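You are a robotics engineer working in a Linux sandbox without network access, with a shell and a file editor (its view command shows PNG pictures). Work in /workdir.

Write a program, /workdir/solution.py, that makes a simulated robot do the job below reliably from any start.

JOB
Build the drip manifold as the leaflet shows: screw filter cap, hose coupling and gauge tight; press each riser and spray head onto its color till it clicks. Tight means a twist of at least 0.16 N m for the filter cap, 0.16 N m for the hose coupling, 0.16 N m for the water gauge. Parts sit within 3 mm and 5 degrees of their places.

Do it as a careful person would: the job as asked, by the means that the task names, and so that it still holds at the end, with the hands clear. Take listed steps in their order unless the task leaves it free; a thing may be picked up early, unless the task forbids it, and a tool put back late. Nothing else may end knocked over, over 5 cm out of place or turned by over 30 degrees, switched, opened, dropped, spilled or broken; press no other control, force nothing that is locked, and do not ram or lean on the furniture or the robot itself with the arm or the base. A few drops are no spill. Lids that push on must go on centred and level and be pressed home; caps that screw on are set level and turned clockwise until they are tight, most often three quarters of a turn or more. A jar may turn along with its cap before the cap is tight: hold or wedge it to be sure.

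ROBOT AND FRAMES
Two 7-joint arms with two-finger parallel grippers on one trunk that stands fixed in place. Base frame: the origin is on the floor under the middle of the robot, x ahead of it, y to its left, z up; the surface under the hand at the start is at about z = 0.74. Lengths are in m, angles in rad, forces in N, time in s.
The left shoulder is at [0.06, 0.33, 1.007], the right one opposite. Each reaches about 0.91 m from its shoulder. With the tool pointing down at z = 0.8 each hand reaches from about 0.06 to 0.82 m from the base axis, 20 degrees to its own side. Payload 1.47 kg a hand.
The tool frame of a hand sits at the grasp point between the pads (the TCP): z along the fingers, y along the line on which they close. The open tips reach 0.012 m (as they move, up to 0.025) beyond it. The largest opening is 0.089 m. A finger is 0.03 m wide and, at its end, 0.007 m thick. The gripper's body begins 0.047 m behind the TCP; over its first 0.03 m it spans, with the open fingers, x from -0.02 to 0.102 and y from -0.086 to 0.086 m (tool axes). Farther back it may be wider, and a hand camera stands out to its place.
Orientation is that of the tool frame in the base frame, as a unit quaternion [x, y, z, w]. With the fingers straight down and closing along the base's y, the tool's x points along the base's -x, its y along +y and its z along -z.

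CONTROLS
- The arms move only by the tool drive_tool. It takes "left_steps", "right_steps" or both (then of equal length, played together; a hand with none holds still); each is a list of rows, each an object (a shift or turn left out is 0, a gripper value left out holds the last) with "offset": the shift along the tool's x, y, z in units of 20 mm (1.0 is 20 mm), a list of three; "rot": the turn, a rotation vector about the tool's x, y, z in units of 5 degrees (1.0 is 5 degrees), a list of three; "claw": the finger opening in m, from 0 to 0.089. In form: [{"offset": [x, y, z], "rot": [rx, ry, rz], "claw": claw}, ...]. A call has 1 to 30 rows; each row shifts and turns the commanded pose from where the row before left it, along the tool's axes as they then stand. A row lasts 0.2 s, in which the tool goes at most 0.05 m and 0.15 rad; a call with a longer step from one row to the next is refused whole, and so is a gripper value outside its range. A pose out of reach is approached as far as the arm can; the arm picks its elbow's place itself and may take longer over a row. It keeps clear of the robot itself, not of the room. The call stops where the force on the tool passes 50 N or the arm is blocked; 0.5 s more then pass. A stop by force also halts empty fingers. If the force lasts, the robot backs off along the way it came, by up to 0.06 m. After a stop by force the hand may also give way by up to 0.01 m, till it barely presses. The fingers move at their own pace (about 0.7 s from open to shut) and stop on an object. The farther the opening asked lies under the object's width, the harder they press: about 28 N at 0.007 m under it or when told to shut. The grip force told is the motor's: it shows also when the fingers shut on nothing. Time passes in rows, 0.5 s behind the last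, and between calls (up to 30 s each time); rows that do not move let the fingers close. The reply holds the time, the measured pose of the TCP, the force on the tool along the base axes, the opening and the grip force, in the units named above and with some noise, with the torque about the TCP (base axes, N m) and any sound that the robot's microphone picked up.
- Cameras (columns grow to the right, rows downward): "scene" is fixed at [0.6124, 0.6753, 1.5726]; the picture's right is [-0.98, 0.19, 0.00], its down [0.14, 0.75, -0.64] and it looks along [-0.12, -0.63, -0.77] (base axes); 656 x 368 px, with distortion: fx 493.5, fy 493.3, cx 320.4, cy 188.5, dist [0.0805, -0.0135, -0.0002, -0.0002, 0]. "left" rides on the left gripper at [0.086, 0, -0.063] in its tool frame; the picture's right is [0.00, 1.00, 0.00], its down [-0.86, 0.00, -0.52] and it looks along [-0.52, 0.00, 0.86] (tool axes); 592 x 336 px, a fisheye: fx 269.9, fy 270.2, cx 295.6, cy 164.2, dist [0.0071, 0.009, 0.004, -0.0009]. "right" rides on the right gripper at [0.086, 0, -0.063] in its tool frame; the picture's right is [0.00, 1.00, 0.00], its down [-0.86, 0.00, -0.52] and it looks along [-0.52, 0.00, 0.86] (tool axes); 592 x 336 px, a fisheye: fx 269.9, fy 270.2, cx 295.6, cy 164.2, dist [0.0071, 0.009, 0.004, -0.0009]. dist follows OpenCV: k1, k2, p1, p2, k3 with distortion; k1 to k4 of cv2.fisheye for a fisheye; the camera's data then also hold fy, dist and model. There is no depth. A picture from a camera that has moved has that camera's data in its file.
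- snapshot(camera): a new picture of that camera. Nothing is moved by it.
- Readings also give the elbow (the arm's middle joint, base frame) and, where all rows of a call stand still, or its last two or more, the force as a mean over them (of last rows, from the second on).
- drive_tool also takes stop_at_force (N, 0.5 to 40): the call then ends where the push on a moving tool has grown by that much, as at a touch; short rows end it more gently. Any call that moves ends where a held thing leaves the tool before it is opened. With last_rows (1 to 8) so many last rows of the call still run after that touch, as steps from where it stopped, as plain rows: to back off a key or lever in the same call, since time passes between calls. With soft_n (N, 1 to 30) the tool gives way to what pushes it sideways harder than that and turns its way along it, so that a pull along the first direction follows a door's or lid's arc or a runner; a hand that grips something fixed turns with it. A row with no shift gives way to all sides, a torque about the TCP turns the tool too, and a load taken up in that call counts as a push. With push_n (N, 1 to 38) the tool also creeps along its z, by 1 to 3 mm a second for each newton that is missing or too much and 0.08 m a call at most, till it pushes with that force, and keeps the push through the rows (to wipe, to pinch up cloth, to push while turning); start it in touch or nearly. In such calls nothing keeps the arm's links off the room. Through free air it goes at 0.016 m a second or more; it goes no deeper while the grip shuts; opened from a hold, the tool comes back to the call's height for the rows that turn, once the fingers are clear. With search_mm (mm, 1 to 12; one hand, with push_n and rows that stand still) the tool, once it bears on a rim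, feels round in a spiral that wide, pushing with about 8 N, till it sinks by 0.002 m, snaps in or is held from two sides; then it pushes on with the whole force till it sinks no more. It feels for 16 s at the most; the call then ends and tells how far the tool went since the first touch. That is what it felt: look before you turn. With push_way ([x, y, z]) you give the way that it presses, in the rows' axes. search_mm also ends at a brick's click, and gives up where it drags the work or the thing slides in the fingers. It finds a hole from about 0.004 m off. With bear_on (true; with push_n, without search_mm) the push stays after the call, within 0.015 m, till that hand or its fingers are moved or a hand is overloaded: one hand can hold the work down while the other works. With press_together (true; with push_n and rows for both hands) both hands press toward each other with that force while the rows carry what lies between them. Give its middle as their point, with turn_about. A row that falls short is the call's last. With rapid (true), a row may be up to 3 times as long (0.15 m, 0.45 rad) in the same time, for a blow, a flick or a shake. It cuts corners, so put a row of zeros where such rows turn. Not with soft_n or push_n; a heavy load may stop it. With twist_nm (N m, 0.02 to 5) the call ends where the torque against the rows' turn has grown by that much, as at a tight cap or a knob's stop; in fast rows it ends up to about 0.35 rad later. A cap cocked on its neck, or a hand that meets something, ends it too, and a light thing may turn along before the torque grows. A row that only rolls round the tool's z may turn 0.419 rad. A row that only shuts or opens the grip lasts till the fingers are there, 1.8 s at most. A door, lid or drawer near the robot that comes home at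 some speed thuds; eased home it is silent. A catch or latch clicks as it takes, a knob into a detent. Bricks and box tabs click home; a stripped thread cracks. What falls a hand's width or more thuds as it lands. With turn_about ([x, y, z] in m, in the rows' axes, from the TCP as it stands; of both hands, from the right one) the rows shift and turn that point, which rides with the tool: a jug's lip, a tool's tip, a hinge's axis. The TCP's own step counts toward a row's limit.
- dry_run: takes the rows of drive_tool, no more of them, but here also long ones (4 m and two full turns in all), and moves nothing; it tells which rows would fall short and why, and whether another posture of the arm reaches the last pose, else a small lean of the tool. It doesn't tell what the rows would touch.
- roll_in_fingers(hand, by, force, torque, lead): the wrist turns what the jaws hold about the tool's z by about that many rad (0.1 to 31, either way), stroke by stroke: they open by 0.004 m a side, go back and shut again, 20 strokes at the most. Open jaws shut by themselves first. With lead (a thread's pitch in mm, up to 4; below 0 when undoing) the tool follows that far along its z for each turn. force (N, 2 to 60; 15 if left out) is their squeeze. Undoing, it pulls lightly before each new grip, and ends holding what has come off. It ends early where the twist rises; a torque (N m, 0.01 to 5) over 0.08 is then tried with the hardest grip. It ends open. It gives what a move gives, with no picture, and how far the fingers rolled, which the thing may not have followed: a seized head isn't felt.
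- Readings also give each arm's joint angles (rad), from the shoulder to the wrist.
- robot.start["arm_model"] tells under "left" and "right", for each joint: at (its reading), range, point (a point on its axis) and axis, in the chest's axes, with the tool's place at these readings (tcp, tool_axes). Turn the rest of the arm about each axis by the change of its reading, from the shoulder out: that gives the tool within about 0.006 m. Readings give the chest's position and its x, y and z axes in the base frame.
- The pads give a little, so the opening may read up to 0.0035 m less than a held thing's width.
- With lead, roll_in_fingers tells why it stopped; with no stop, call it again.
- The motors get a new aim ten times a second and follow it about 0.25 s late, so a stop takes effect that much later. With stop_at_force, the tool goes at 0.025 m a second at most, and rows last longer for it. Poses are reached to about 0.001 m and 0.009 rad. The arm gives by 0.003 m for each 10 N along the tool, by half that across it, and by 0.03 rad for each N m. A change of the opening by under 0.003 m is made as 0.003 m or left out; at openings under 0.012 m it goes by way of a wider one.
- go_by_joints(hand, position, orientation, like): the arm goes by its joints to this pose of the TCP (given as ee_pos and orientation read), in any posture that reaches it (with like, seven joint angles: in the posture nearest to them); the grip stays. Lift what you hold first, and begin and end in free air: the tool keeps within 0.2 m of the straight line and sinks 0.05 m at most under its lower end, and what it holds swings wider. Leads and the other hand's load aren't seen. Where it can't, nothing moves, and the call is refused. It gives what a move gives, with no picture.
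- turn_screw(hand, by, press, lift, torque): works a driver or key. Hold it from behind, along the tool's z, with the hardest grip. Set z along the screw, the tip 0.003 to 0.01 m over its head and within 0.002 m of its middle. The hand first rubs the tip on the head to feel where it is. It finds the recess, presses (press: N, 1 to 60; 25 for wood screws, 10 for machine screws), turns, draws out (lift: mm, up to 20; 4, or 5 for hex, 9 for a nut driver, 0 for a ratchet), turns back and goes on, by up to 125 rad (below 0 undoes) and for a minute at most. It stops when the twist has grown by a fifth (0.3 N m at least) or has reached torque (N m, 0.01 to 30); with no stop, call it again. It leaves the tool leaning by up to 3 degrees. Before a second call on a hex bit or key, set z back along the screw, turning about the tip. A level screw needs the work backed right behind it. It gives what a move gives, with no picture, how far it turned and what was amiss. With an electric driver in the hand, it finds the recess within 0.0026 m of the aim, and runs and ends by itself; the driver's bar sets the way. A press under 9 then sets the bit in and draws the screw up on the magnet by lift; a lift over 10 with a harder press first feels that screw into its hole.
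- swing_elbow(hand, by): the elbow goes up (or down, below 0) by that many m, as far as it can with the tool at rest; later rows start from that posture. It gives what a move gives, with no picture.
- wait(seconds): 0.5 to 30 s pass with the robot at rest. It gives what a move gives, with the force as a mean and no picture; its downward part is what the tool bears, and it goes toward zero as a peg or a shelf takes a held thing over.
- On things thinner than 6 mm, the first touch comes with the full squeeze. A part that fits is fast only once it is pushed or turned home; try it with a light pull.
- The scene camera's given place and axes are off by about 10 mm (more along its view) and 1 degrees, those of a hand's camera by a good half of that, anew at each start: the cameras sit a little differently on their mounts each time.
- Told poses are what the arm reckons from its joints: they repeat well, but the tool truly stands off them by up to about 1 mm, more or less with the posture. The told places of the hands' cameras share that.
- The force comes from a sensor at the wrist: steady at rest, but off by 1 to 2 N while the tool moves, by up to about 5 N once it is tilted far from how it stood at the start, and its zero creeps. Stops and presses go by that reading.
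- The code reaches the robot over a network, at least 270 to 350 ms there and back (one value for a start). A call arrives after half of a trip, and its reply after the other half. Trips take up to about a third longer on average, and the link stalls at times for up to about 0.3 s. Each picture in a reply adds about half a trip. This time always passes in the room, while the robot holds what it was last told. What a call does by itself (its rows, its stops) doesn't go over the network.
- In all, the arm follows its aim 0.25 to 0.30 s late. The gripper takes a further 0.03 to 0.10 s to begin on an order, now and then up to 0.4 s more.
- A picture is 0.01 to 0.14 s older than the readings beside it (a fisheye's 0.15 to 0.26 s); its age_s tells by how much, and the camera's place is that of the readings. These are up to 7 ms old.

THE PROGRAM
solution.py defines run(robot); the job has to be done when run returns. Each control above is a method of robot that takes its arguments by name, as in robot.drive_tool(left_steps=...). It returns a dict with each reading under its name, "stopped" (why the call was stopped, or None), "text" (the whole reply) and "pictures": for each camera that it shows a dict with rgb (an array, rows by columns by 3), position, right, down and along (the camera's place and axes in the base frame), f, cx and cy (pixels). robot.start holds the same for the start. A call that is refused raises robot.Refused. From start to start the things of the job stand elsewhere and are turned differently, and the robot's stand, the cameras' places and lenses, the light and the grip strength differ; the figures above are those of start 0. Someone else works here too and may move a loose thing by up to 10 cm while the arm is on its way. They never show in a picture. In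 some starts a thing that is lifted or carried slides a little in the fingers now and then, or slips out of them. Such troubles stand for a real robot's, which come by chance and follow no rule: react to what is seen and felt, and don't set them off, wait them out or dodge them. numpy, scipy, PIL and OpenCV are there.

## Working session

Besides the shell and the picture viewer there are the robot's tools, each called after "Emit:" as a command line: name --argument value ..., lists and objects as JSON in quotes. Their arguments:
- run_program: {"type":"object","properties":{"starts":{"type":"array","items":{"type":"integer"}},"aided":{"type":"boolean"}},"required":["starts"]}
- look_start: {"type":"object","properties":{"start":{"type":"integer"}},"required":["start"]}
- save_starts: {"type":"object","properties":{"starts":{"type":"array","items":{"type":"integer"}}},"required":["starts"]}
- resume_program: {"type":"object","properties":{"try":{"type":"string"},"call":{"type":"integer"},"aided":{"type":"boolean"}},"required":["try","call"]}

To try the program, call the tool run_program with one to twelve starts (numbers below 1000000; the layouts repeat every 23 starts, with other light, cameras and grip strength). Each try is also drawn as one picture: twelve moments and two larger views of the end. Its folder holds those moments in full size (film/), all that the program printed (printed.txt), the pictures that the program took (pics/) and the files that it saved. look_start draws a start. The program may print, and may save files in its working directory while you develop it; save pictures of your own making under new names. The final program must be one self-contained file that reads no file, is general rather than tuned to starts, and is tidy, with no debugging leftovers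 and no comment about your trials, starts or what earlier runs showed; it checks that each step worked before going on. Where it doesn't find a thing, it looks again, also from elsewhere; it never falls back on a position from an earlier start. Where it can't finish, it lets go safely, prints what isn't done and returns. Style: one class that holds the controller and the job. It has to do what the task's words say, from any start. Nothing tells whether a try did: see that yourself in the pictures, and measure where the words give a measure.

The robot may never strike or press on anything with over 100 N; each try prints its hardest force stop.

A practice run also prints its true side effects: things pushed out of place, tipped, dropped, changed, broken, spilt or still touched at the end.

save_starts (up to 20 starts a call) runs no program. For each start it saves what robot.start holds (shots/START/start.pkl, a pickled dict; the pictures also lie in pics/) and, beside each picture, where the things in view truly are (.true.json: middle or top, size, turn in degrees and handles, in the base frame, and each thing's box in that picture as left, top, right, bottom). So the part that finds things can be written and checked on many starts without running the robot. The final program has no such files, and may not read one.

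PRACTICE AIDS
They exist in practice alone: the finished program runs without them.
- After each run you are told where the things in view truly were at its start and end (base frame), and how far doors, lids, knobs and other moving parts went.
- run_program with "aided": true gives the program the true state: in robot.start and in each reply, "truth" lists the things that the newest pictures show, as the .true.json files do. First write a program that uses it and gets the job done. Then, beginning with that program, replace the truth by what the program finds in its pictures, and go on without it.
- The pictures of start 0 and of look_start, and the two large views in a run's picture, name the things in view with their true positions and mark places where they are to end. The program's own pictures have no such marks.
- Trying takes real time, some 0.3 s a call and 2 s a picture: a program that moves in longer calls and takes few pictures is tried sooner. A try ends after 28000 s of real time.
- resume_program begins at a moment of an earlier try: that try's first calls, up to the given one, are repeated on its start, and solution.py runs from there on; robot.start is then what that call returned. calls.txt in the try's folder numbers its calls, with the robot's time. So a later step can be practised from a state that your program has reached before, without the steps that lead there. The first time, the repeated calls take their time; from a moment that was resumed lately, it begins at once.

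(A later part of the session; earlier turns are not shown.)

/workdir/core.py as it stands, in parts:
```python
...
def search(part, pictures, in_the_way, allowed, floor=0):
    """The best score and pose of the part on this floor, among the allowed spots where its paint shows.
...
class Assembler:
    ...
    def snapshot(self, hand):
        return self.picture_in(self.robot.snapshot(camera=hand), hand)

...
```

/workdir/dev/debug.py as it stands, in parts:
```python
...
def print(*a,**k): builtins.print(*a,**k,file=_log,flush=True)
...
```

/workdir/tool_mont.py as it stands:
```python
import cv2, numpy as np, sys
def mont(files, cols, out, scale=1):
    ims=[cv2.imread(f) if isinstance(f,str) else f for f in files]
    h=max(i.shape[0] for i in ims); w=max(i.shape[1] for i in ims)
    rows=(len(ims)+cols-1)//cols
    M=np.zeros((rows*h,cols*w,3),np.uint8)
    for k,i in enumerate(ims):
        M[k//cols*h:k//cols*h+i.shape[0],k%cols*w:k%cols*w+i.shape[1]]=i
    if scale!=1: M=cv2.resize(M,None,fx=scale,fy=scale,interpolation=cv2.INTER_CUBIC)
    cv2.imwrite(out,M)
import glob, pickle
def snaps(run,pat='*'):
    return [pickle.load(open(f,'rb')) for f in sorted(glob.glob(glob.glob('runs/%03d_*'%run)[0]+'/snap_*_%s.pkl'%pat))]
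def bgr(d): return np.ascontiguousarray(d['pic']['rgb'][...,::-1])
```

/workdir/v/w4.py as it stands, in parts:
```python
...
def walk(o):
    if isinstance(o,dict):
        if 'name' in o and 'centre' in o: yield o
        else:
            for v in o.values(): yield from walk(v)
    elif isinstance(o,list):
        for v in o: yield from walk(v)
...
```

Emit:
run_program --starts '[290,291,292,293,294,295,296,297,298,299,300,301]'

```text
start 290: the program ran to its end; ended at 1247 s after 637 calls; force stops 0; side effects: none; picture: runs/072_start290/film.png
truly, at the start (base frame, m): drip manifold middle [0.632, -0.035, 0.78], turned -90.0 degrees; filter screen middle [0.549, 0.257, 0.763], turned 68.0 degrees; filter cap middle [0.639, 0.311, 0.754], turned 139.0 degrees; hose coupling middle [0.542, -0.074, 0.753], turned 174.0 degrees; water gauge middle [0.448, 0.291, 0.759], turned 4.0 degrees; red riser middle [0.48, -0.134, 0.748], turned -115.0 degrees; red spray head middle [0.53, -0.172, 0.748], turned 51.0 degrees; yellow riser middle [0.657, -0.332, 0.787], turned -95.0 degrees; yellow spray head middle [0.493, -0.088, 0.748], turned 9.0 degrees; green riser middle [0.496, -0.316, 0.795], turned -95.0 degrees; green spray head middle [0.796, -0.291, 0.748], turned -53.0 degrees; blue riser middle [0.603, -0.327, 0.802], turned -95.0 degrees; blue spray head middle [0.598, 0.176, 0.748], turned 84.0 degrees; gauge block middle [0.505, 0.07, 0.748], turned -90.0 degrees; riser block middle [0.576, -0.324, 0.749], turned -95.0 degrees
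truly, at the end (base frame, m): drip manifold middle [0.632, -0.034, 0.78], turned -90.0 degrees; filter cap middle [0.632, 0.051, 0.824], turned 123.0 degrees; hose coupling middle [0.632, 0.116, 0.822], turned 81.0 degrees; water gauge middle [0.632, -0.019, 0.813], turned 114.0 degrees; red riser middle [0.632, -0.074, 0.823], turned -176.0 degrees; red spray head middle [0.632, -0.074, 0.858], turned 165.0 degrees; yellow riser middle [0.632, -0.111, 0.831], turned -49.0 degrees; yellow spray head middle [0.632, -0.111, 0.873], turned -164.0 degrees; green riser middle [0.632, -0.148, 0.838], turned -110.0 degrees; green spray head middle [0.632, -0.148, 0.888], turned -179.0 degrees; blue riser middle [0.631, -0.185, 0.846], turned -95.0 degrees; blue spray head middle [0.631, -0.185, 0.903], turned -179.0 degrees; thumb nut middle [0.49, 0.413, 0.747], turned -90.0 degrees; chain sprocket middle [0.548, 0.515, 0.749], turned -90.0 degrees; thumb nut middle [0.56, 0.433, 0.747], turned -90.0 degrees
Setback: the water gauge is not where it was.
Setback: the water gauge is not where it was.
The manifold is built.

start 291: the program ran to its end; ended at 1064 s after 586 calls; force stops 0; side effects: none; picture: runs/072_start291/film.png
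truly, at the start (base frame, m): drip manifold middle [0.57, 0.144, 0.78], turned -95.0 degrees; filter screen middle [0.496, 0.502, 0.763], turned -116.0 degrees; filter cap middle [0.435, 0.055, 0.754], turned -177.0 degrees; hose coupling middle [0.401, 0.359, 0.753], turned -67.0 degrees; water gauge middle [0.414, 0.47, 0.759], turned 71.0 degrees; red riser middle [0.434, -0.067, 0.748], turned -107.0 degrees; red spray head middle [0.518, -0.208, 0.748], turned -36.0 degrees; yellow riser middle [0.575, -0.154, 0.787], turned -91.0 degrees; yellow spray head middle [0.597, 0.374, 0.748], turned 2.0 degrees; green riser middle [0.413, -0.151, 0.795], turned -91.0 degrees; green spray head middle [0.495, -0.066, 0.748], turned 156.0 degrees; blue riser middle [0.521, -0.153, 0.802], turned -91.0 degrees; blue spray head middle [0.454, 0.32, 0.748], turned 73.0 degrees; riser block middle [0.494, -0.152, 0.749], turned -91.0 degrees; gauge block middle [0.455, 0.22, 0.748], turned -90.0 degrees; manifold leaflet middle [0.749, 0.115, 0.873], turned -90.0 degrees
truly, at the end (base frame, m): drip manifold middle [0.57, 0.145, 0.78], turned -95.0 degrees; filter cap middle [0.577, 0.23, 0.824], turned -155.0 degrees; hose coupling middle [0.583, 0.294, 0.822], turned 94.0 degrees; water gauge middle [0.571, 0.16, 0.813], turned 53.0 degrees; red riser middle [0.566, 0.105, 0.823], turned 177.0 degrees; red spray head middle [0.566, 0.105, 0.859], turned 172.0 degrees; yellow riser middle [0.563, 0.068, 0.831], turned -80.0 degrees; yellow spray head middle [0.563, 0.068, 0.873], turned -170.0 degrees; green riser middle [0.559, 0.031, 0.838], turned -37.0 degrees; green spray head middle [0.559, 0.032, 0.888], turned 175.0 degrees; blue riser middle [0.556, -0.005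, 0.846], turned -52.0 degrees; blue spray head middle [0.556, -0.005, 0.903], turned 175.0 degrees; thumb nut middle [0.44, 0.563, 0.747], turned -90.0 degrees; end cap middle [0.42, 0.65, 0.747], turned -90.0 degrees; thumb nut middle [0.51, 0.583, 0.747], turned -90.0 degrees; chain sprocket middle [0.498, 0.665, 0.749], turned -90.0 degrees
The manifold is built.

start 292: the program ran to its end; ended at 1116 s after 596 calls; force stops 0; side effects: none; picture: runs/072_start292/film.png
truly, at the start (base frame, m): drip manifold middle [0.705, 0.112, 0.78], turned -86.0 degrees; filter screen middle [0.785, 0.39, 0.763], turned 135.0 degrees; filter cap middle [0.619, 0.356, 0.754], turned 130.0 degrees; hose coupling middle [0.544, -0.018, 0.753], turned 171.0 degrees; water gauge middle [0.587, 0.276, 0.759], turned -38.0 degrees; red riser middle [0.591, -0.161, 0.748], turned -63.0 degrees; red spray head middle [0.595, 0.08, 0.748], turned -72.0 degrees; yellow riser middle [0.829, -0.144, 0.787], turned -90.0 degrees; yellow spray head middle [0.602, 0.01, 0.748], turned -166.0 degrees; green riser middle [0.667, -0.143, 0.795], turned -90.0 degrees; green spray head middle [0.567, 0.177, 0.748], turned 3.0 degrees; blue riser middle [0.775, -0.144, 0.802], turned -90.0 degrees; blue spray head middle [0.591, 0.138, 0.748], turned 68.0 degrees; gauge block middle [0.592, 0.238, 0.748], turned -103.0 degrees; thumb nut middle [0.59, 0.563, 0.747], turned -90.0 degrees
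truly, at the end (base frame, m): drip manifold middle [0.704, 0.112, 0.78], turned -86.0 degrees; filter cap middle [0.698, 0.197, 0.824], turned 95.0 degrees; hose coupling middle [0.693, 0.261, 0.822], turned 107.0 degrees; water gauge middle [0.703, 0.127, 0.813], turned -11.0 degrees; red riser middle [0.708, 0.072, 0.823], turned -177.0 degrees; red spray head middle [0.708, 0.072, 0.858], turned 169.0 degrees; yellow riser middle [0.71, 0.035, 0.831], turned -131.0 degrees; yellow spray head middle [0.71, 0.035, 0.873], turned -145.0 degrees; green riser middle [0.713, -0.002, 0.838], turned -42.0 degrees; green spray head middle [0.713, -0.002, 0.888], turned -161.0 degrees; blue riser middle [0.716, -0.039, 0.846], turned -43.0 degrees; blue spray head middle [0.716, -0.039, 0.903], turned -160.0 degrees; thumb nut middle [0.59, 0.563, 0.747], turned -90.0 degrees
Setback: the filter screen is not where it was.
Setback: the filter screen is not where it was.
The manifold is built.

start 293: the program ran to its end; ended at 1099 s after 585 calls; force stops 1, the hardest at 50 N; side effects: none; picture: runs/072_start293/film.png
truly, at the start (base frame, m): drip manifold middle [0.634, 0.024, 0.78], turned -92.0 degrees; filter screen middle [0.433, 0.294, 0.763], turned -134.0 degrees; filter cap middle [0.543, 0.407, 0.754], turned -74.0 degrees; hose coupling middle [0.624, 0.326, 0.753], turned -179.0 degrees; water gauge middle [0.526, 0.273, 0.759], turned -82.0 degrees; red riser middle [0.809, -0.23, 0.748], turned -51.0 degrees; red spray head middle [0.537, 0.087, 0.748], turned 47.0 degrees; yellow riser middle [0.609, -0.218, 0.787], turned -94.0 degrees; yellow spray head middle [0.417, 0.161, 0.748], turned -116.0 degrees; green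 riser middle [0.448, -0.207, 0.795], turned -94.0 degrees; green spray head middle [0.477, -0.046, 0.748], turned 178.0 degrees; blue riser middle [0.555, -0.215, 0.802], turned -94.0 degrees; blue spray head middle [0.552, 0.019, 0.748], turned -83.0 degrees; riser block middle [0.528, -0.213, 0.749], turned -94.0 degrees; gauge block middle [0.505, 0.17, 0.748], turned -90.0 degrees; thumb nut middle [0.49, 0.513, 0.747], turned -90.0 degrees
truly, at the end (base frame, m): drip manifold middle [0.632, 0.025, 0.78], turned -92.0 degrees; filter cap middle [0.635, 0.11, 0.824], turned -96.0 degrees; hose coupling middle [0.637, 0.175, 0.822], turned 93.0 degrees; water gauge middle [0.632, 0.04, 0.813], turned -46.0 degrees; red riser middle [0.63, -0.015, 0.823], turned 152.0 degrees; red spray head middle [0.63, -0.015, 0.858], turned -166.0 degrees; yellow riser middle [0.629, -0.052, 0.831], turned -141.0 degrees; yellow spray head middle [0.629, -0.052, 0.873], turned 178.0 degrees; green riser middle [0.628, -0.089, 0.838], turned -83.0 degrees; green spray head middle [0.628, -0.089, 0.888], turned -168.0 degrees; blue riser middle [0.626, -0.126, 0.846], turned -98.0 degrees; blue spray head middle [0.626, -0.126, 0.903], turned 174.0 degrees
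The manifold is built.

start 294: the program ran to its end; ended at 1009 s after 563 calls; force stops 1, the hardest at 50 N; side effects: none; picture: runs/072_start294/film.png
truly, at the start (base frame, m): drip manifold middle [0.682, 0.065, 0.78], turned -90.0 degrees; filter screen middle [0.567, 0.005, 0.763], turned -109.0 degrees; filter cap middle [0.701, 0.375, 0.754], turned 79.0 degrees; hose coupling middle [0.649, 0.285, 0.753], turned -120.0 degrees; water gauge middle [0.538, 0.247, 0.759], turned -13.0 degrees; red riser middle [0.56, -0.259, 0.748], turned -134.0 degrees; red spray head middle [0.482, -0.132, 0.748], turned -92.0 degrees; yellow riser middle [0.707, -0.189, 0.787], turned -94.0 degrees; yellow spray head middle [0.481, 0.282, 0.748], turned 158.0 degrees; green riser middle [0.545, -0.178, 0.795], turned -94.0 degrees; green spray head middle [0.513, -0.029, 0.748], turned 96.0 degrees; blue riser middle [0.653, -0.185, 0.802], turned -94.0 degrees; blue spray head middle [0.55, 0.081, 0.748], turned -57.0 degrees; gauge block middle [0.555, 0.17, 0.748], turned -90.0 degrees; riser block middle [0.626, -0.184, 0.749], turned -94.0 degrees
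truly, at the end (base frame, m): drip manifold middle [0.678, 0.068, 0.78], turned -89.0 degrees; filter cap middle [0.677, 0.153, 0.824], turned 83.0 degrees; hose coupling middle [0.677, 0.218, 0.822], turned 125.0 degrees; water gauge middle [0.678, 0.083, 0.813], turned -48.0 degrees; red riser middle [0.678, 0.028, 0.823], turned 150.0 degrees; red spray head middle [0.678, 0.028, 0.858], turned 150.0 degrees; yellow riser middle [0.679, -0.009, 0.831], turned -62.0 degrees; yellow spray head middle [0.679, -0.009, 0.873], turned -164.0 degrees; green riser middle [0.679, -0.046, 0.838], turned -109.0 degrees; green spray head middle [0.679, -0.046, 0.888], turned -153.0 degrees; blue riser middle [0.68, -0.083, 0.846], turned -66.0 degrees; blue spray head middle [0.68, -0.083, 0.903], turned -164.0 degrees; thumb nut middle [0.54, 0.513, 0.747], turned -90.0 degrees
The manifold is built.

start 295: the program ran to its end; ended at 1036 s after 564 calls; force stops 0; side effects: none; picture: runs/072_start295/film.png
truly, at the start (base frame, m): drip manifold middle [0.661, -0.112, 0.78], turned -92.0 degrees; filter screen middle [0.605, 0.132, 0.763], turned -26.0 degrees; filter cap middle [0.616, 0.276, 0.754], turned 28.0 degrees; hose coupling middle [0.494, 0.059, 0.753], turned 99.0 degrees; water gauge middle [0.51, 0.277, 0.759], turned 87.0 degrees; red riser middle [0.551, -0.16, 0.748], turned -147.0 degrees; red spray head middle [0.578, 0.08, 0.748], turned 40.0 degrees; yellow riser middle [0.683, -0.349, 0.787], turned -84.0 degrees; yellow spray head middle [0.657, 0.142, 0.748], turned 0.0 degrees; green riser middle [0.522, -0.367, 0.795], turned -84.0 degrees; green spray head middle [0.592, -0.43, 0.748], turned 48.0 degrees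; blue riser middle [0.63, -0.355, 0.802], turned -84.0 degrees; blue spray head middle [0.49, -0.177, 0.748], turned -126.0 degrees; riser block middle [0.603, -0.358, 0.749], turned -84.0 degrees; gauge block middle [0.555, 0.02, 0.748], turned -90.0 degrees
truly, at the end (base frame, m): drip manifold middle [0.663, -0.112, 0.78], turned -91.0 degrees; filter cap middle [0.665, -0.027, 0.824], turned 53.0 degrees; water gauge middle [0.664, -0.097, 0.813], turned 165.0 degrees; red riser middle [0.663, -0.152, 0.823], turned 166.0 degrees; red spray head middle [0.663, -0.152, 0.858], turned 179.0 degrees; yellow riser middle [0.662, -0.189, 0.831], turned -85.0 degrees; yellow spray head middle [0.662, -0.189, 0.873], turned 179.0 degrees; green riser middle [0.662, -0.226, 0.838], turned -38.0 degrees; blue riser middle [0.661, -0.263, 0.846], turned -15.0 degrees
The manifold is built.

start 296: the program ran to its end; ended at 1138 s after 621 calls; force stops 0; side effects: none; picture: runs/072_start296/film.png
truly, at the start (base frame, m): drip manifold middle [0.633, -0.068, 0.78], turned -91.0 degrees; filter screen middle [0.549, 0.166, 0.763], turned -105.0 degrees; filter cap middle [0.462, 0.158, 0.754], turned 40.0 degrees; hose coupling middle [0.62, 0.281, 0.753], turned -166.0 degrees; water gauge middle [0.466, 0.305, 0.759], turned -177.0 degrees; red riser middle [0.5, -0.227, 0.748], turned -102.0 degrees; red spray head middle [0.443, -0.034, 0.748], turned 83.0 degrees; yellow riser middle [0.651, -0.297, 0.787], turned -90.0 degrees; yellow spray head middle [0.485, -0.023, 0.748], turned -29.0 degrees; green riser middle [0.489, -0.297, 0.795], turned -90.0 degrees; green spray head middle [0.425, -0.321, 0.748], turned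 9.0 degrees; blue riser middle [0.597, -0.297, 0.802], turned -90.0 degrees; blue spray head middle [0.475, -0.15, 0.748], turned -70.0 degrees; gauge block middle [0.505, 0.07, 0.748], turned -90.0 degrees; thumb nut middle [0.49, 0.413, 0.747], turned -90.0 degrees; riser block middle [0.57, -0.297, 0.749], turned -90.0 degrees
truly, at the end (base frame, m): drip manifold middle [0.631, -0.065, 0.78], turned -90.0 degrees; filter cap middle [0.631, 0.02, 0.824], turned 25.0 degrees; hose coupling middle [0.631, 0.085, 0.822], turned 96.0 degrees; water gauge middle [0.631, -0.05, 0.813], turned -143.0 degrees; red riser middle [0.631, -0.105, 0.823], turned 178.0 degrees; red spray head middle [0.63, -0.105, 0.858], turned -165.0 degrees; yellow riser middle [0.63, -0.142, 0.831], turned -32.0 degrees; yellow spray head middle [0.63, -0.142, 0.873], turned -165.0 degrees; green riser middle [0.63, -0.179, 0.838], turned -122.0 degrees; green spray head middle [0.63, -0.179, 0.888], turned -180.0 degrees; blue riser middle [0.63, -0.216, 0.846], turned -93.0 degrees; blue spray head middle [0.63, -0.216, 0.903], turned -14.0 degrees; end cap middle [0.47, 0.5, 0.747], turned -90.0 degrees; thumb nut middle [0.49, 0.413, 0.747], turned -90.0 degrees; chain sprocket middle [0.548, 0.515, 0.749], turned -90.0 degrees; thumb nut middle [0.56, 0.433, 0.747], turned -90.0 degrees
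Setback: the hose coupling slipped from the fingers.
Setback: the water gauge slipped from the fingers.
Setback: the blue spray head is not where it was.
The manifold is built.

start 297: the program ran to its end; ended at 1241 s after 689 calls; force stops 0; side effects: none; picture: runs/072_start297/film.png
truly, at the start (base frame, m): drip manifold middle [0.587, 0.116, 0.78], turned -91.0 degrees; filter screen middle [0.513, 0.513, 0.763], turned 141.0 degrees; filter cap middle [0.713, 0.397, 0.754], turned 93.0 degrees; hose coupling middle [0.383, 0.248, 0.753], turned -82.0 degrees; water gauge middle [0.449, 0.407, 0.759], turned 160.0 degrees; red riser middle [0.452, -0.023, 0.748], turned -165.0 degrees; red spray head middle [0.453, -0.208, 0.748], turned -65.0 degrees; yellow riser middle [0.595, -0.15, 0.787], turned -92.0 degrees; yellow spray head middle [0.385, 0.187, 0.748], turned 63.0 degrees; green riser middle [0.433, -0.144, 0.795], turned -92.0 degrees; green spray head middle [0.438, 0.16, 0.748], turned -58.0 degrees; blue riser middle [0.541, -0.148, 0.802], turned -92.0 degrees; blue spray head middle [0.379, 0.118, 0.748], turned -76.0 degrees; riser block middle [0.514, -0.147, 0.749], turned -92.0 degrees; gauge block middle [0.455, 0.22, 0.748], turned -90.0 degrees; manifold leaflet middle [0.752, 0.1, 0.873], turned -90.0 degrees
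truly, at the end (base frame, m): drip manifold middle [0.587, 0.118, 0.78], turned -91.0 degrees; filter cap middle [0.588, 0.203, 0.824], turned 97.0 degrees; hose coupling middle [0.59, 0.268, 0.822], turned 82.0 degrees; water gauge middle [0.587, 0.133, 0.813], turned -61.0 degrees; red riser middle [0.586, 0.078, 0.823], turned 152.0 degrees; red spray head middle [0.586, 0.078, 0.858], turned 148.0 degrees; yellow riser middle [0.585, 0.041, 0.831], turned -77.0 degrees; yellow spray head middle [0.585, 0.041, 0.874], turned 164.0 degrees; green riser middle [0.584, 0.004, 0.838], turned -138.0 degrees; green spray head middle [0.584, 0.004, 0.888], turned 179.0 degrees; blue riser middle [0.583, -0.033, 0.846], turned -108.0 degrees; blue spray head middle [0.583, -0.033, 0.903], turned -91.0 degrees; thumb nut middle [0.44, 0.563, 0.747], turned -90.0 degrees; end cap middle [0.42, 0.65, 0.747], turned -90.0 degrees; thumb nut middle [0.51, 0.583, 0.747], turned -90.0 degrees; chain sprocket middle [0.498, 0.665, 0.749], turned -90.0 degrees
Setback: the water gauge has slid in the fingers.
Setback: the fingers met something beside the red riser.
Setback: the yellow spray head does not go onto its port.
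The manifold is built.

start 298: the program ran to its end; ended at 1186 s after 629 calls; force stops 0; side effects: none; picture: runs/072_start298/film.png
truly, at the start (base frame, m): drip manifold middle [0.607, 0.131, 0.78], turned -94.0 degrees; filter screen middle [0.68, 0.36, 0.763], turned 97.0 degrees; filter cap middle [0.471, 0.367, 0.754], turned -110.0 degrees; hose coupling middle [0.503, 0.084, 0.753], turned 127.0 degrees; water gauge middle [0.683, 0.422, 0.759], turned -95.0 degrees; red riser middle [0.503, -0.022, 0.748], turned -42.0 degrees; red spray head middle [0.436, 0.11, 0.748], turned -54.0 degrees; yellow riser middle [0.687, -0.149, 0.787], turned -87.0 degrees; yellow spray head middle [0.556, 0.404, 0.748], turned 84.0 degrees; green riser middle [0.525, -0.157, 0.795], turned -87.0 degrees; green spray head middle [0.443, -0.174, 0.748], turned -33.0 degrees; blue riser middle [0.633, -0.152, 0.802], turned -87.0 degrees; blue spray head middle [0.563, -0.084, 0.748], turned 73.0 degrees; riser block middle [0.606, -0.153, 0.749], turned -87.0 degrees; gauge block middle [0.505, 0.22, 0.748], turned -90.0 degrees; manifold leaflet middle [0.786, 0.108, 0.873], turned -91.0 degrees
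truly, at the end (base frame, m): drip manifold middle [0.603, 0.132, 0.78], turned -94.0 degrees; filter cap middle [0.609, 0.216, 0.824], turned -88.0 degrees; hose coupling middle [0.613, 0.281, 0.822], turned 98.0 degrees; water gauge middle [0.604, 0.146, 0.813], turned 140.0 degrees; red riser middle [0.6, 0.092, 0.823], turned -141.0 degrees; red spray head middle [0.6, 0.092, 0.858], turned 161.0 degrees; yellow riser middle [0.598, 0.055, 0.831], turned -91.0 degrees; yellow spray head middle [0.598, 0.055, 0.873], turned -169.0 degrees; green riser middle [0.595, 0.018, 0.838], turned -124.0 degrees; green spray head middle [0.595, 0.018, 0.888], turned 160.0 degrees; blue riser middle [0.593, -0.019, 0.846], turned -74.0 degrees; blue spray head middle [0.593, -0.019, 0.903], turned -78.0 degrees; thumb nut middle [0.49, 0.563, 0.747], turned -90.0 degrees; end cap middle [0.47, 0.65, 0.747], turned -90.0 degrees; thumb nut middle [0.56, 0.583, 0.747], turned -90.0 degrees
Setback: the water gauge is not where it was.
Setback: the water gauge is not where it was.
Setback: the water gauge is not where it was.
The manifold is built.

start 299: the program ran to its end; ended at 1304 s after 709 calls; force stops 0; side effects: none; picture: runs/072_start299/film.png
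truly, at the start (base frame, m): drip manifold middle [0.683, -0.013, 0.78], turned -135.0 degrees; filter screen middle [0.607, 0.037, 0.763], turned 178.0 degrees; filter cap middle [0.767, 0.223, 0.754], turned -107.0 degrees; hose coupling middle [0.682, 0.242, 0.753], turned 143.0 degrees; water gauge middle [0.503, 0.082, 0.759], turned 14.0 degrees; red riser middle [0.509, -0.045, 0.748], turned -133.0 degrees; red spray head middle [0.367, -0.039, 0.748], turned 33.0 degrees; yellow riser middle [0.498, -0.231, 0.787], turned -141.0 degrees; yellow spray head middle [0.591, 0.138, 0.748], turned -113.0 degrees; green riser middle [0.396, -0.105, 0.795], turned -141.0 degrees; green spray head middle [0.327, -0.08, 0.748], turned 26.0 degrees; blue riser middle [0.464, -0.189, 0.802], turned -141.0 degrees; blue spray head middle [0.543, -0.319, 0.748], turned -50.0 degrees; riser block middle [0.447, -0.168, 0.749], turned -141.0 degrees; manifold leaflet middle [0.787, -0.13, 0.873], turned -135.0 degrees; gauge block middle [0.654, 0.152, 0.748], turned -135.0 degrees
truly, at the end (base frame, m): drip manifold middle [0.681, -0.011, 0.78], turned -135.0 degrees; filter cap middle [0.741, 0.048, 0.824], turned -125.0 degrees; hose coupling middle [0.788, 0.094, 0.822], turned 147.0 degrees; water gauge middle [0.692, -0.001, 0.813], turned -28.0 degrees; red riser middle [0.653, -0.04, 0.823], turned 136.0 degrees; red spray head middle [0.653, -0.04, 0.858], turned 150.0 degrees; yellow riser middle [0.626, -0.066, 0.831], turned -110.0 degrees; yellow spray head middle [0.626, -0.066, 0.873], turned 119.0 degrees; green riser middle [0.6, -0.092, 0.838], turned -127.0 degrees; green spray head middle [0.6, -0.092, 0.888], turned 135.0 degrees; blue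 riser middle [0.574, -0.118, 0.846], turned -119.0 degrees; blue spray head middle [0.574, -0.118, 0.903], turned 134.0 degrees
Setback: the hose coupling slipped from the fingers.
Setback: the red spray head is not where it was.
The manifold is built.

start 300: the program ran to its end; ended at 1251 s after 634 calls; force stops 0; side effects: none; picture: runs/072_start300/film.png
truly, at the start (base frame, m): drip manifold middle [0.682, -0.085, 0.78], turned -90.0 degrees; filter screen middle [0.571, 0.181, 0.763], turned 80.0 degrees; filter cap middle [0.807, 0.222, 0.754], turned 157.0 degrees; hose coupling middle [0.555, -0.079, 0.753], turned 108.0 degrees; water gauge middle [0.502, 0.085, 0.759], turned -152.0 degrees; red riser middle [0.816, -0.35, 0.748], turned -97.0 degrees; red spray head middle [0.603, -0.128, 0.748], turned 94.0 degrees; yellow riser middle [0.653, -0.332, 0.787], turned -93.0 degrees; yellow spray head middle [0.666, 0.185, 0.748], turned 120.0 degrees; green riser middle [0.491, -0.324, 0.795], turned -93.0 degrees; green spray head middle [0.605, -0.204, 0.748], turned 5.0 degrees; blue riser middle [0.599, -0.329, 0.802], turned -93.0 degrees; blue spray head middle [0.626, 0.214, 0.748], turned -108.0 degrees; gauge block middle [0.555, 0.02, 0.748], turned -90.0 degrees; riser block middle [0.572, -0.328, 0.749], turned -93.0 degrees
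truly, at the end (base frame, m): drip manifold middle [0.682, -0.086, 0.78], turned -90.0 degrees; filter cap middle [0.682, -0.001, 0.824], turned 130.0 degrees; hose coupling middle [0.683, 0.064, 0.822], turned 115.0 degrees; water gauge middle [0.682, -0.071, 0.813], turned -177.0 degrees; red riser middle [0.682, -0.126, 0.823], turned 142.0 degrees; red spray head middle [0.682, -0.126, 0.858], turned 161.0 degrees; yellow riser middle [0.682, -0.163, 0.831], turned -77.0 degrees; yellow spray head middle [0.682, -0.163, 0.873], turned 180.0 degrees; green riser middle [0.682, -0.2, 0.838], turned -94.0 degrees; green spray head middle [0.682, -0.2, 0.888], turned 165.0 degrees; blue riser middle [0.682, -0.237, 0.846], turned -63.0 degrees; blue spray head middle [0.682, -0.237, 0.903], turned -180.0 degrees
The manifold is built.

start 301: the program ran to its end; ended at 1026 s after 554 calls; force stops 0; side effects: none; picture: runs/072_start301/film.png
truly, at the start (base frame, m): drip manifold middle [0.57, 0.119, 0.78], turned -95.0 degrees; filter screen middle [0.601, 0.495, 0.763], turned -84.0 degrees; filter cap middle [0.687, 0.388, 0.754], turned 37.0 degrees; hose coupling middle [0.451, 0.292, 0.753], turned 112.0 degrees; water gauge middle [0.478, 0.381, 0.759], turned 178.0 degrees; red riser middle [0.444, 0.109, 0.748], turned -115.0 degrees; red spray head middle [0.48, 0.026, 0.748], turned -53.0 degrees; yellow riser middle [0.59, -0.117, 0.787], turned -91.0 degrees; yellow spray head middle [0.432, 0.035, 0.748], turned 160.0 degrees; green riser middle [0.428, -0.115, 0.795], turned -91.0 degrees; green spray head middle [0.386, -0.173, 0.748], turned 55.0 degrees; blue riser middle [0.536, -0.116, 0.802], turned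 -91.0 degrees; blue spray head middle [0.387, 0.191, 0.748], turned 26.0 degrees; riser block middle [0.509, -0.116, 0.749], turned -91.0 degrees; gauge block middle [0.455, 0.22, 0.748], turned -90.0 degrees; manifold leaflet middle [0.749, 0.115, 0.873], turned -90.0 degrees
truly, at the end (base frame, m): drip manifold middle [0.569, 0.118, 0.78], turned -95.0 degrees; filter cap middle [0.577, 0.203, 0.824], turned -9.0 degrees; hose coupling middle [0.583, 0.267, 0.822], turned 124.0 degrees; water gauge middle [0.571, 0.133, 0.813], turned 153.0 degrees; red riser middle [0.566, 0.078, 0.823], turned 147.0 degrees; red spray head middle [0.565, 0.078, 0.858], turned 145.0 degrees; yellow riser middle [0.562, 0.041, 0.831], turned -79.0 degrees; yellow spray head middle [0.562, 0.041, 0.873], turned 175.0 degrees; green riser middle [0.559, 0.005, 0.838], turned -52.0 degrees; green spray head middle [0.559, 0.005, 0.888], turned -170.0 degrees; blue riser middle [0.555, -0.032, 0.846], turned -67.0 degrees; blue spray head middle [0.555, -0.032, 0.903], turned 175.0 degrees; thumb nut middle [0.44, 0.563, 0.747], turned -90.0 degrees; end cap middle [0.42, 0.65, 0.747], turned -90.0 degrees; thumb nut middle [0.51, 0.583, 0.747], turned -90.0 degrees; chain sprocket middle [0.498, 0.665, 0.749], turned -90.0 degrees
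The manifold is built.
```

View /workdir/runs/072_start295/film.png

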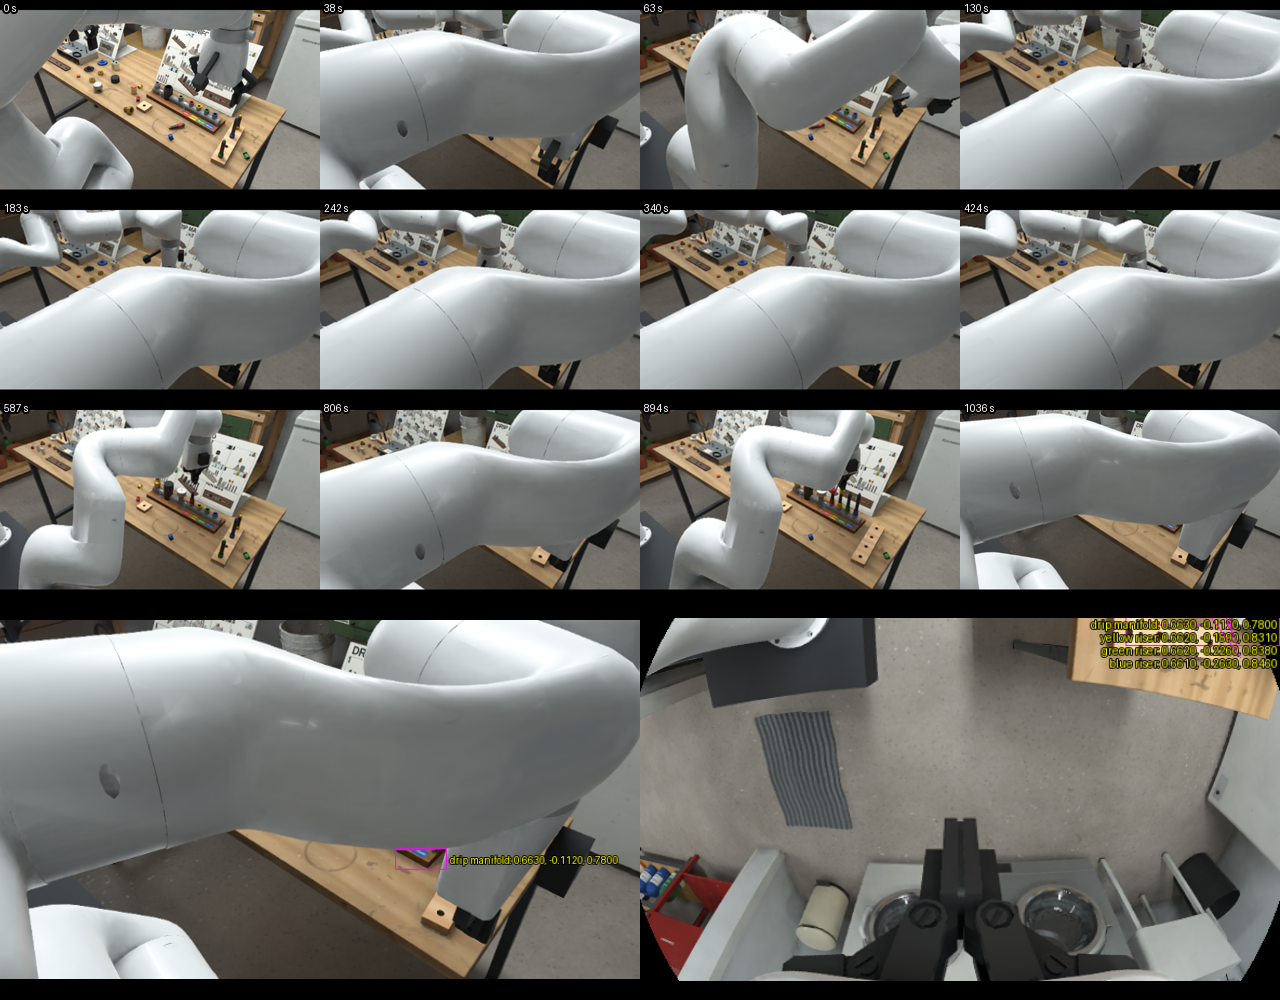

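```bash
cd /workdir && ls runs/072_start295 runs/072_start295/film && ls runs/072_start295/pics | tail -5 && tail -8 runs/072_start295/calls.txt | cut -c1-250
```

```text
runs/072_start295:
calls.txt
film
film.png
pics
printed.txt
solution.py

runs/072_start295/film:
00_0s.png
01_38s.png
02_63s.png
03_130s.png
04_183s.png
05_242s.png
06_340s.png
07_424s.png
08_587s.png
09_806s.png
10_894s.png
11_1036s.png
599_right.png
604_right.json
604_right.png
610_right.json
610_right.png
557 1024.2 s drive_tool
558 1024.6 s snapshot
559 1026.2 s drive_tool
560 1028.9 s drive_tool
561 1030.1 s drive_tool
562 1031.6 s drive_tool
563 1032.0 s dry_run
564 1035.8 s drive_tool
```

```bash
cd /workdir && cat v/m.py; ls runs/072_start295/pics/*.png | tail -8
```

```text
import sys,glob
from tool_mont import mont
run=glob.glob('/workdir/runs/'+sys.argv[1]+'*')[0]
mont([glob.glob(f'{run}/pics/{int(k):03d}_*.png')[0] for k in sys.argv[3:]],int(sys.argv[2]),'/workdir/v/m.png',0.7)
runs/072_start295/pics/572_right.png
runs/072_start295/pics/584_right.png
runs/072_start295/pics/586_right.png
runs/072_start295/pics/589_right.png
runs/072_start295/pics/597_right.png
runs/072_start295/pics/599_right.png
runs/072_start295/pics/604_right.png
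runs/072_start295/pics/610_right.png
```

```bash
cd /workdir && ./py v/m.py 072_start295 2 586 589 604 610
```

```text
(no output)
```

View /workdir/v/m.png

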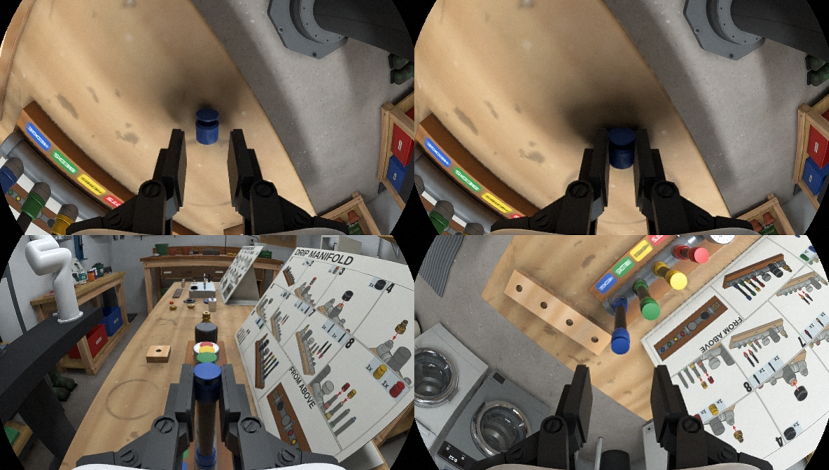

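```bash
cd /workdir && cat > solution.py <<'EOF'
def run(robot):
    r = robot.drive_tool(right_steps=[{'offset': [0, 0, -1.5], 'claw': 0.08}] * 5 + [{}])
    print(r['right_ee_pos'])
    robot.snapshot(camera='scene')
    robot.snapshot(camera='right')
EOF
```

```text
(no output)
```

Emit:
resume_program --try "072_start295" --call 562

```text
start 295: the program ran to its end; ended at 1035 s after 3 calls; force stops 0; side effects: none; picture: runs/073_start295/film.png
truly, at the start (base frame, m): drip manifold middle [0.661, -0.112, 0.78], turned -92.0 degrees; filter screen middle [0.605, 0.132, 0.763], turned -26.0 degrees; filter cap middle [0.616, 0.276, 0.754], turned 28.0 degrees; hose coupling middle [0.494, 0.059, 0.753], turned 99.0 degrees; water gauge middle [0.51, 0.277, 0.759], turned 87.0 degrees; red riser middle [0.551, -0.16, 0.748], turned -147.0 degrees; red spray head middle [0.578, 0.08, 0.748], turned 40.0 degrees; yellow riser middle [0.683, -0.349, 0.787], turned -84.0 degrees; yellow spray head middle [0.657, 0.142, 0.748], turned 0.0 degrees; green riser middle [0.522, -0.367, 0.795], turned -84.0 degrees; green spray head middle [0.592, -0.43, 0.748], turned 48.0 degrees; blue riser middle [0.63, -0.355, 0.802], turned -84.0 degrees; blue spray head middle [0.49, -0.177, 0.748], turned -126.0 degrees; riser block middle [0.603, -0.358, 0.749], turned -84.0 degrees; gauge block middle [0.555, 0.02, 0.748], turned -90.0 degrees
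truly, at the end (base frame, m): drip manifold middle [0.663, -0.112, 0.78], turned -91.0 degrees; filter screen middle [0.665, -0.027, 0.809], turned -34.0 degrees; filter cap middle [0.665, -0.027, 0.824], turned 53.0 degrees; hose coupling middle [0.666, 0.038, 0.822], turned 98.0 degrees; water gauge middle [0.664, -0.097, 0.813], turned 165.0 degrees; red riser middle [0.663, -0.152, 0.823], turned 166.0 degrees; red spray head middle [0.663, -0.152, 0.858], turned 179.0 degrees; yellow riser middle [0.662, -0.189, 0.831], turned -85.0 degrees; yellow spray head middle [0.662, -0.189, 0.873], turned 179.0 degrees; green riser middle [0.662, -0.226, 0.838], turned -38.0 degrees; green spray head middle [0.661, -0.226, 0.888], turned 179.0 degrees; blue riser middle [0.661, -0.263, 0.846], turned -15.0 degrees; blue spray head middle [0.661, -0.263, 0.903], turned -91.0 degrees; manifold leaflet middle [0.843, -0.086, 0.873], turned -90.0 degrees; riser block middle [0.602, -0.357, 0.749], turned -83.0 degrees; end cap middle [0.52, 0.45, 0.747], turned -90.0 degrees
[0.6603, -0.2619, 1.1262]
```

```bash
cd /workdir && cp v/final_v6.py solution.py
```

```text
(no output)
```

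```bash
cd /workdir && cat v/timeline.py; grep -n -i "force\|stop" runs/072_start293/calls.txt | head; cat runs/072_start293/printed.txt; ls v/*.py | tr '\n' ' ' | cut -c1-1500
```

```text
import sys,glob,json,numpy as np
run=glob.glob('/workdir/runs/'+sys.argv[1]+'*')[0]; a,b=float(sys.argv[2]),float(sys.argv[3])
calls=[l.split() for l in open(run+'/calls.txt')]
pics=sorted([f for f in glob.glob(run+'/pics/*.json') if '/000_' not in f],key=lambda f:int(f.split('/')[-1].split('_')[0]))
k=0; out=[]
for c in calls:
    s=''
    if c[3]=='snapshot':
        d=json.load(open(pics[k])); s='\n   '+c[0]+' t'+c[1]+' SNAP '+pics[k].split('/')[-1][:-5]+' '+str((1000*np.array(d['position'])-(0,0,740)).round().astype(int))+' '+str(np.round(d['along'],2))+'\n'; k+=1
    else: s=c[0]+c[3][:2]+'@'+c[1]+' '
    if a<=float(c[1])<=b: out.append(s)
print(''.join(out))
The manifold is built.
v/a.py v/aimb.py v/aimr.py v/aims.py v/aimx.py v/astray.py v/cache.py v/cal.py v/cal2.py v/calb.py v/calr.py v/cam.py v/cam2.py v/cam3.py v/carry.py v/carry2.py v/clk.py v/clut.py v/core_5a.py v/core_5b.py v/core_5c.py v/core_5d.py v/core_5e.py v/cy.py v/depths.py v/dir.py v/drag.py v/drag2.py v/e.py v/e1.py v/e11.py v/e12.py v/e13.py v/e14.py v/e15.py v/e16.py v/e17.py v/e18.py v/e19.py v/e2.py v/e20.py v/e21.py v/e22.py v/e23.py v/e3.py v/e30.py v/e31.py v/e32.py v/e33.py v/e34.py v/e35.py v/e36.py v/e37.py v/e38.py v/e39.py v/e4.py v/e40.py v/e41.py v/e42.py v/ep.py v/falls.py v/fallstat.py v/final_v1.py v/final_v2.py v/final_v3.py v/final_v4.py v/final_v5.py v/final_v6.py v/findb.py v/findr.py v/first.py v/flip.py v/foot.py v/gl.py v/headfoot.py v/heads.py v/heads2.py v/k30.py v/leaf.py v/leaf2.py v/leafb.py v/leafcache.py v/lean.py v/lean2.py v/m.py v/man68.py v/manmove.py v/miss.py v/near.py v/near2.py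 v/onport.py v/op.py v/op2.py v/p.py v/perch.py v/rec.py v/refind.py v/rt.py v/s213.py v/s218.py v/s218b.py v/s268.py v/s268b.py v/sb.py v/slide.py v/slips.py v/st.py v/sum.py v/t.py v/t1.py v/t10.py v/t11.py v/t12.py v/t13.py v/t14.py v/t15.py v/t16.py v/t17.py v/t18.py v/t19.py v/t2.py v/t3.py v/t4.py v/t5.py v/t6.py v/t7.py v/t8.py v/t9.py v/tight.py v/tilt.py v/timeline.py v/updown.py v/updown2.py v/w.py v/w2.py v/w3.py v/w4.py v/w5.py v/w6.py 
```

```bash
cd /workdir && cat > v/lint.py <<'EOF'
import ast,re,collections,tokenize,io
src=open('/workdir/solution.py').read(); tree=ast.parse(src)
names=collections.Counter(t.string for t in tokenize.generate_tokens(io.StringIO(src).readline) if t.type==tokenize.NAME)
for f in re.findall(r"\{([^{}]*)\}",src):
    for n in re.findall(r'\w+',f): names[n]+=0
for n in ast.walk(tree):
    if isinstance(n,(ast.FunctionDef,ast.ClassDef)) and names[n.name]<2: print('unused def',n.name)
for n in tree.body:
    if isinstance(n,ast.Assign):
        for t in ast.walk(n.targets[0]):
            if isinstance(t,ast.Name) and names[t.id]<2: print('unused const',t.id)
    if isinstance(n,(ast.Import,ast.ImportFrom)):
        for a in n.names:
            if names[a.asname or a.name]<2: print('unused import',a.name)
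for f in ast.walk(tree):
    if isinstance(f,ast.FunctionDef):
        st={x.id for x in ast.walk(f) if isinstance(x,ast.Name) and isinstance(x.ctx,ast.Store)}|{a.arg for a in f.args.args}
        ld={x.id for x in ast.walk(f) if isinstance(x,ast.Name) and isinstance(x.ctx,ast.Load)}
        u=st-ld-{'_','self'}
        if u: print(f.name,'unused locals',u)
print([n.name for n in tree.body if isinstance(n,ast.ClassDef)])
print([l for l in src.splitlines() if re.search(r'\bopen\(|pickle|debug|trial|start ?\d|truth|TODO',l)])
print([l.strip() for l in src.splitlines() if '#' in l and '-----' not in l])
print(max(map(len,src.splitlines())))
EOF
python3 v/lint.py
```

```text
unused def run
unused def __init__
['Assembler']
['        trial = hold_of(part, slant, *choices.T)', '        line = apply(trial, np.linspace(low, high, 14)[:, None] * Z)', '        pads = pad_corners(part, trial)', '            holds.append(trial[cost.argmin()])', '        trial = forward(arm, np.linspace(now, joints, 13))[0]', '        shifts, turns = gap(trial[:-1], trial[1:])']
['# Mean and spread of warmth, of greenness and of lightness; how greenness goes with warmth.', '# Paints that light and shadow turn into each other.', '# The tag of its own colour looks much like a spray head.', '# Its two ends look alike, so it is likely the wrong way round.']
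120
```

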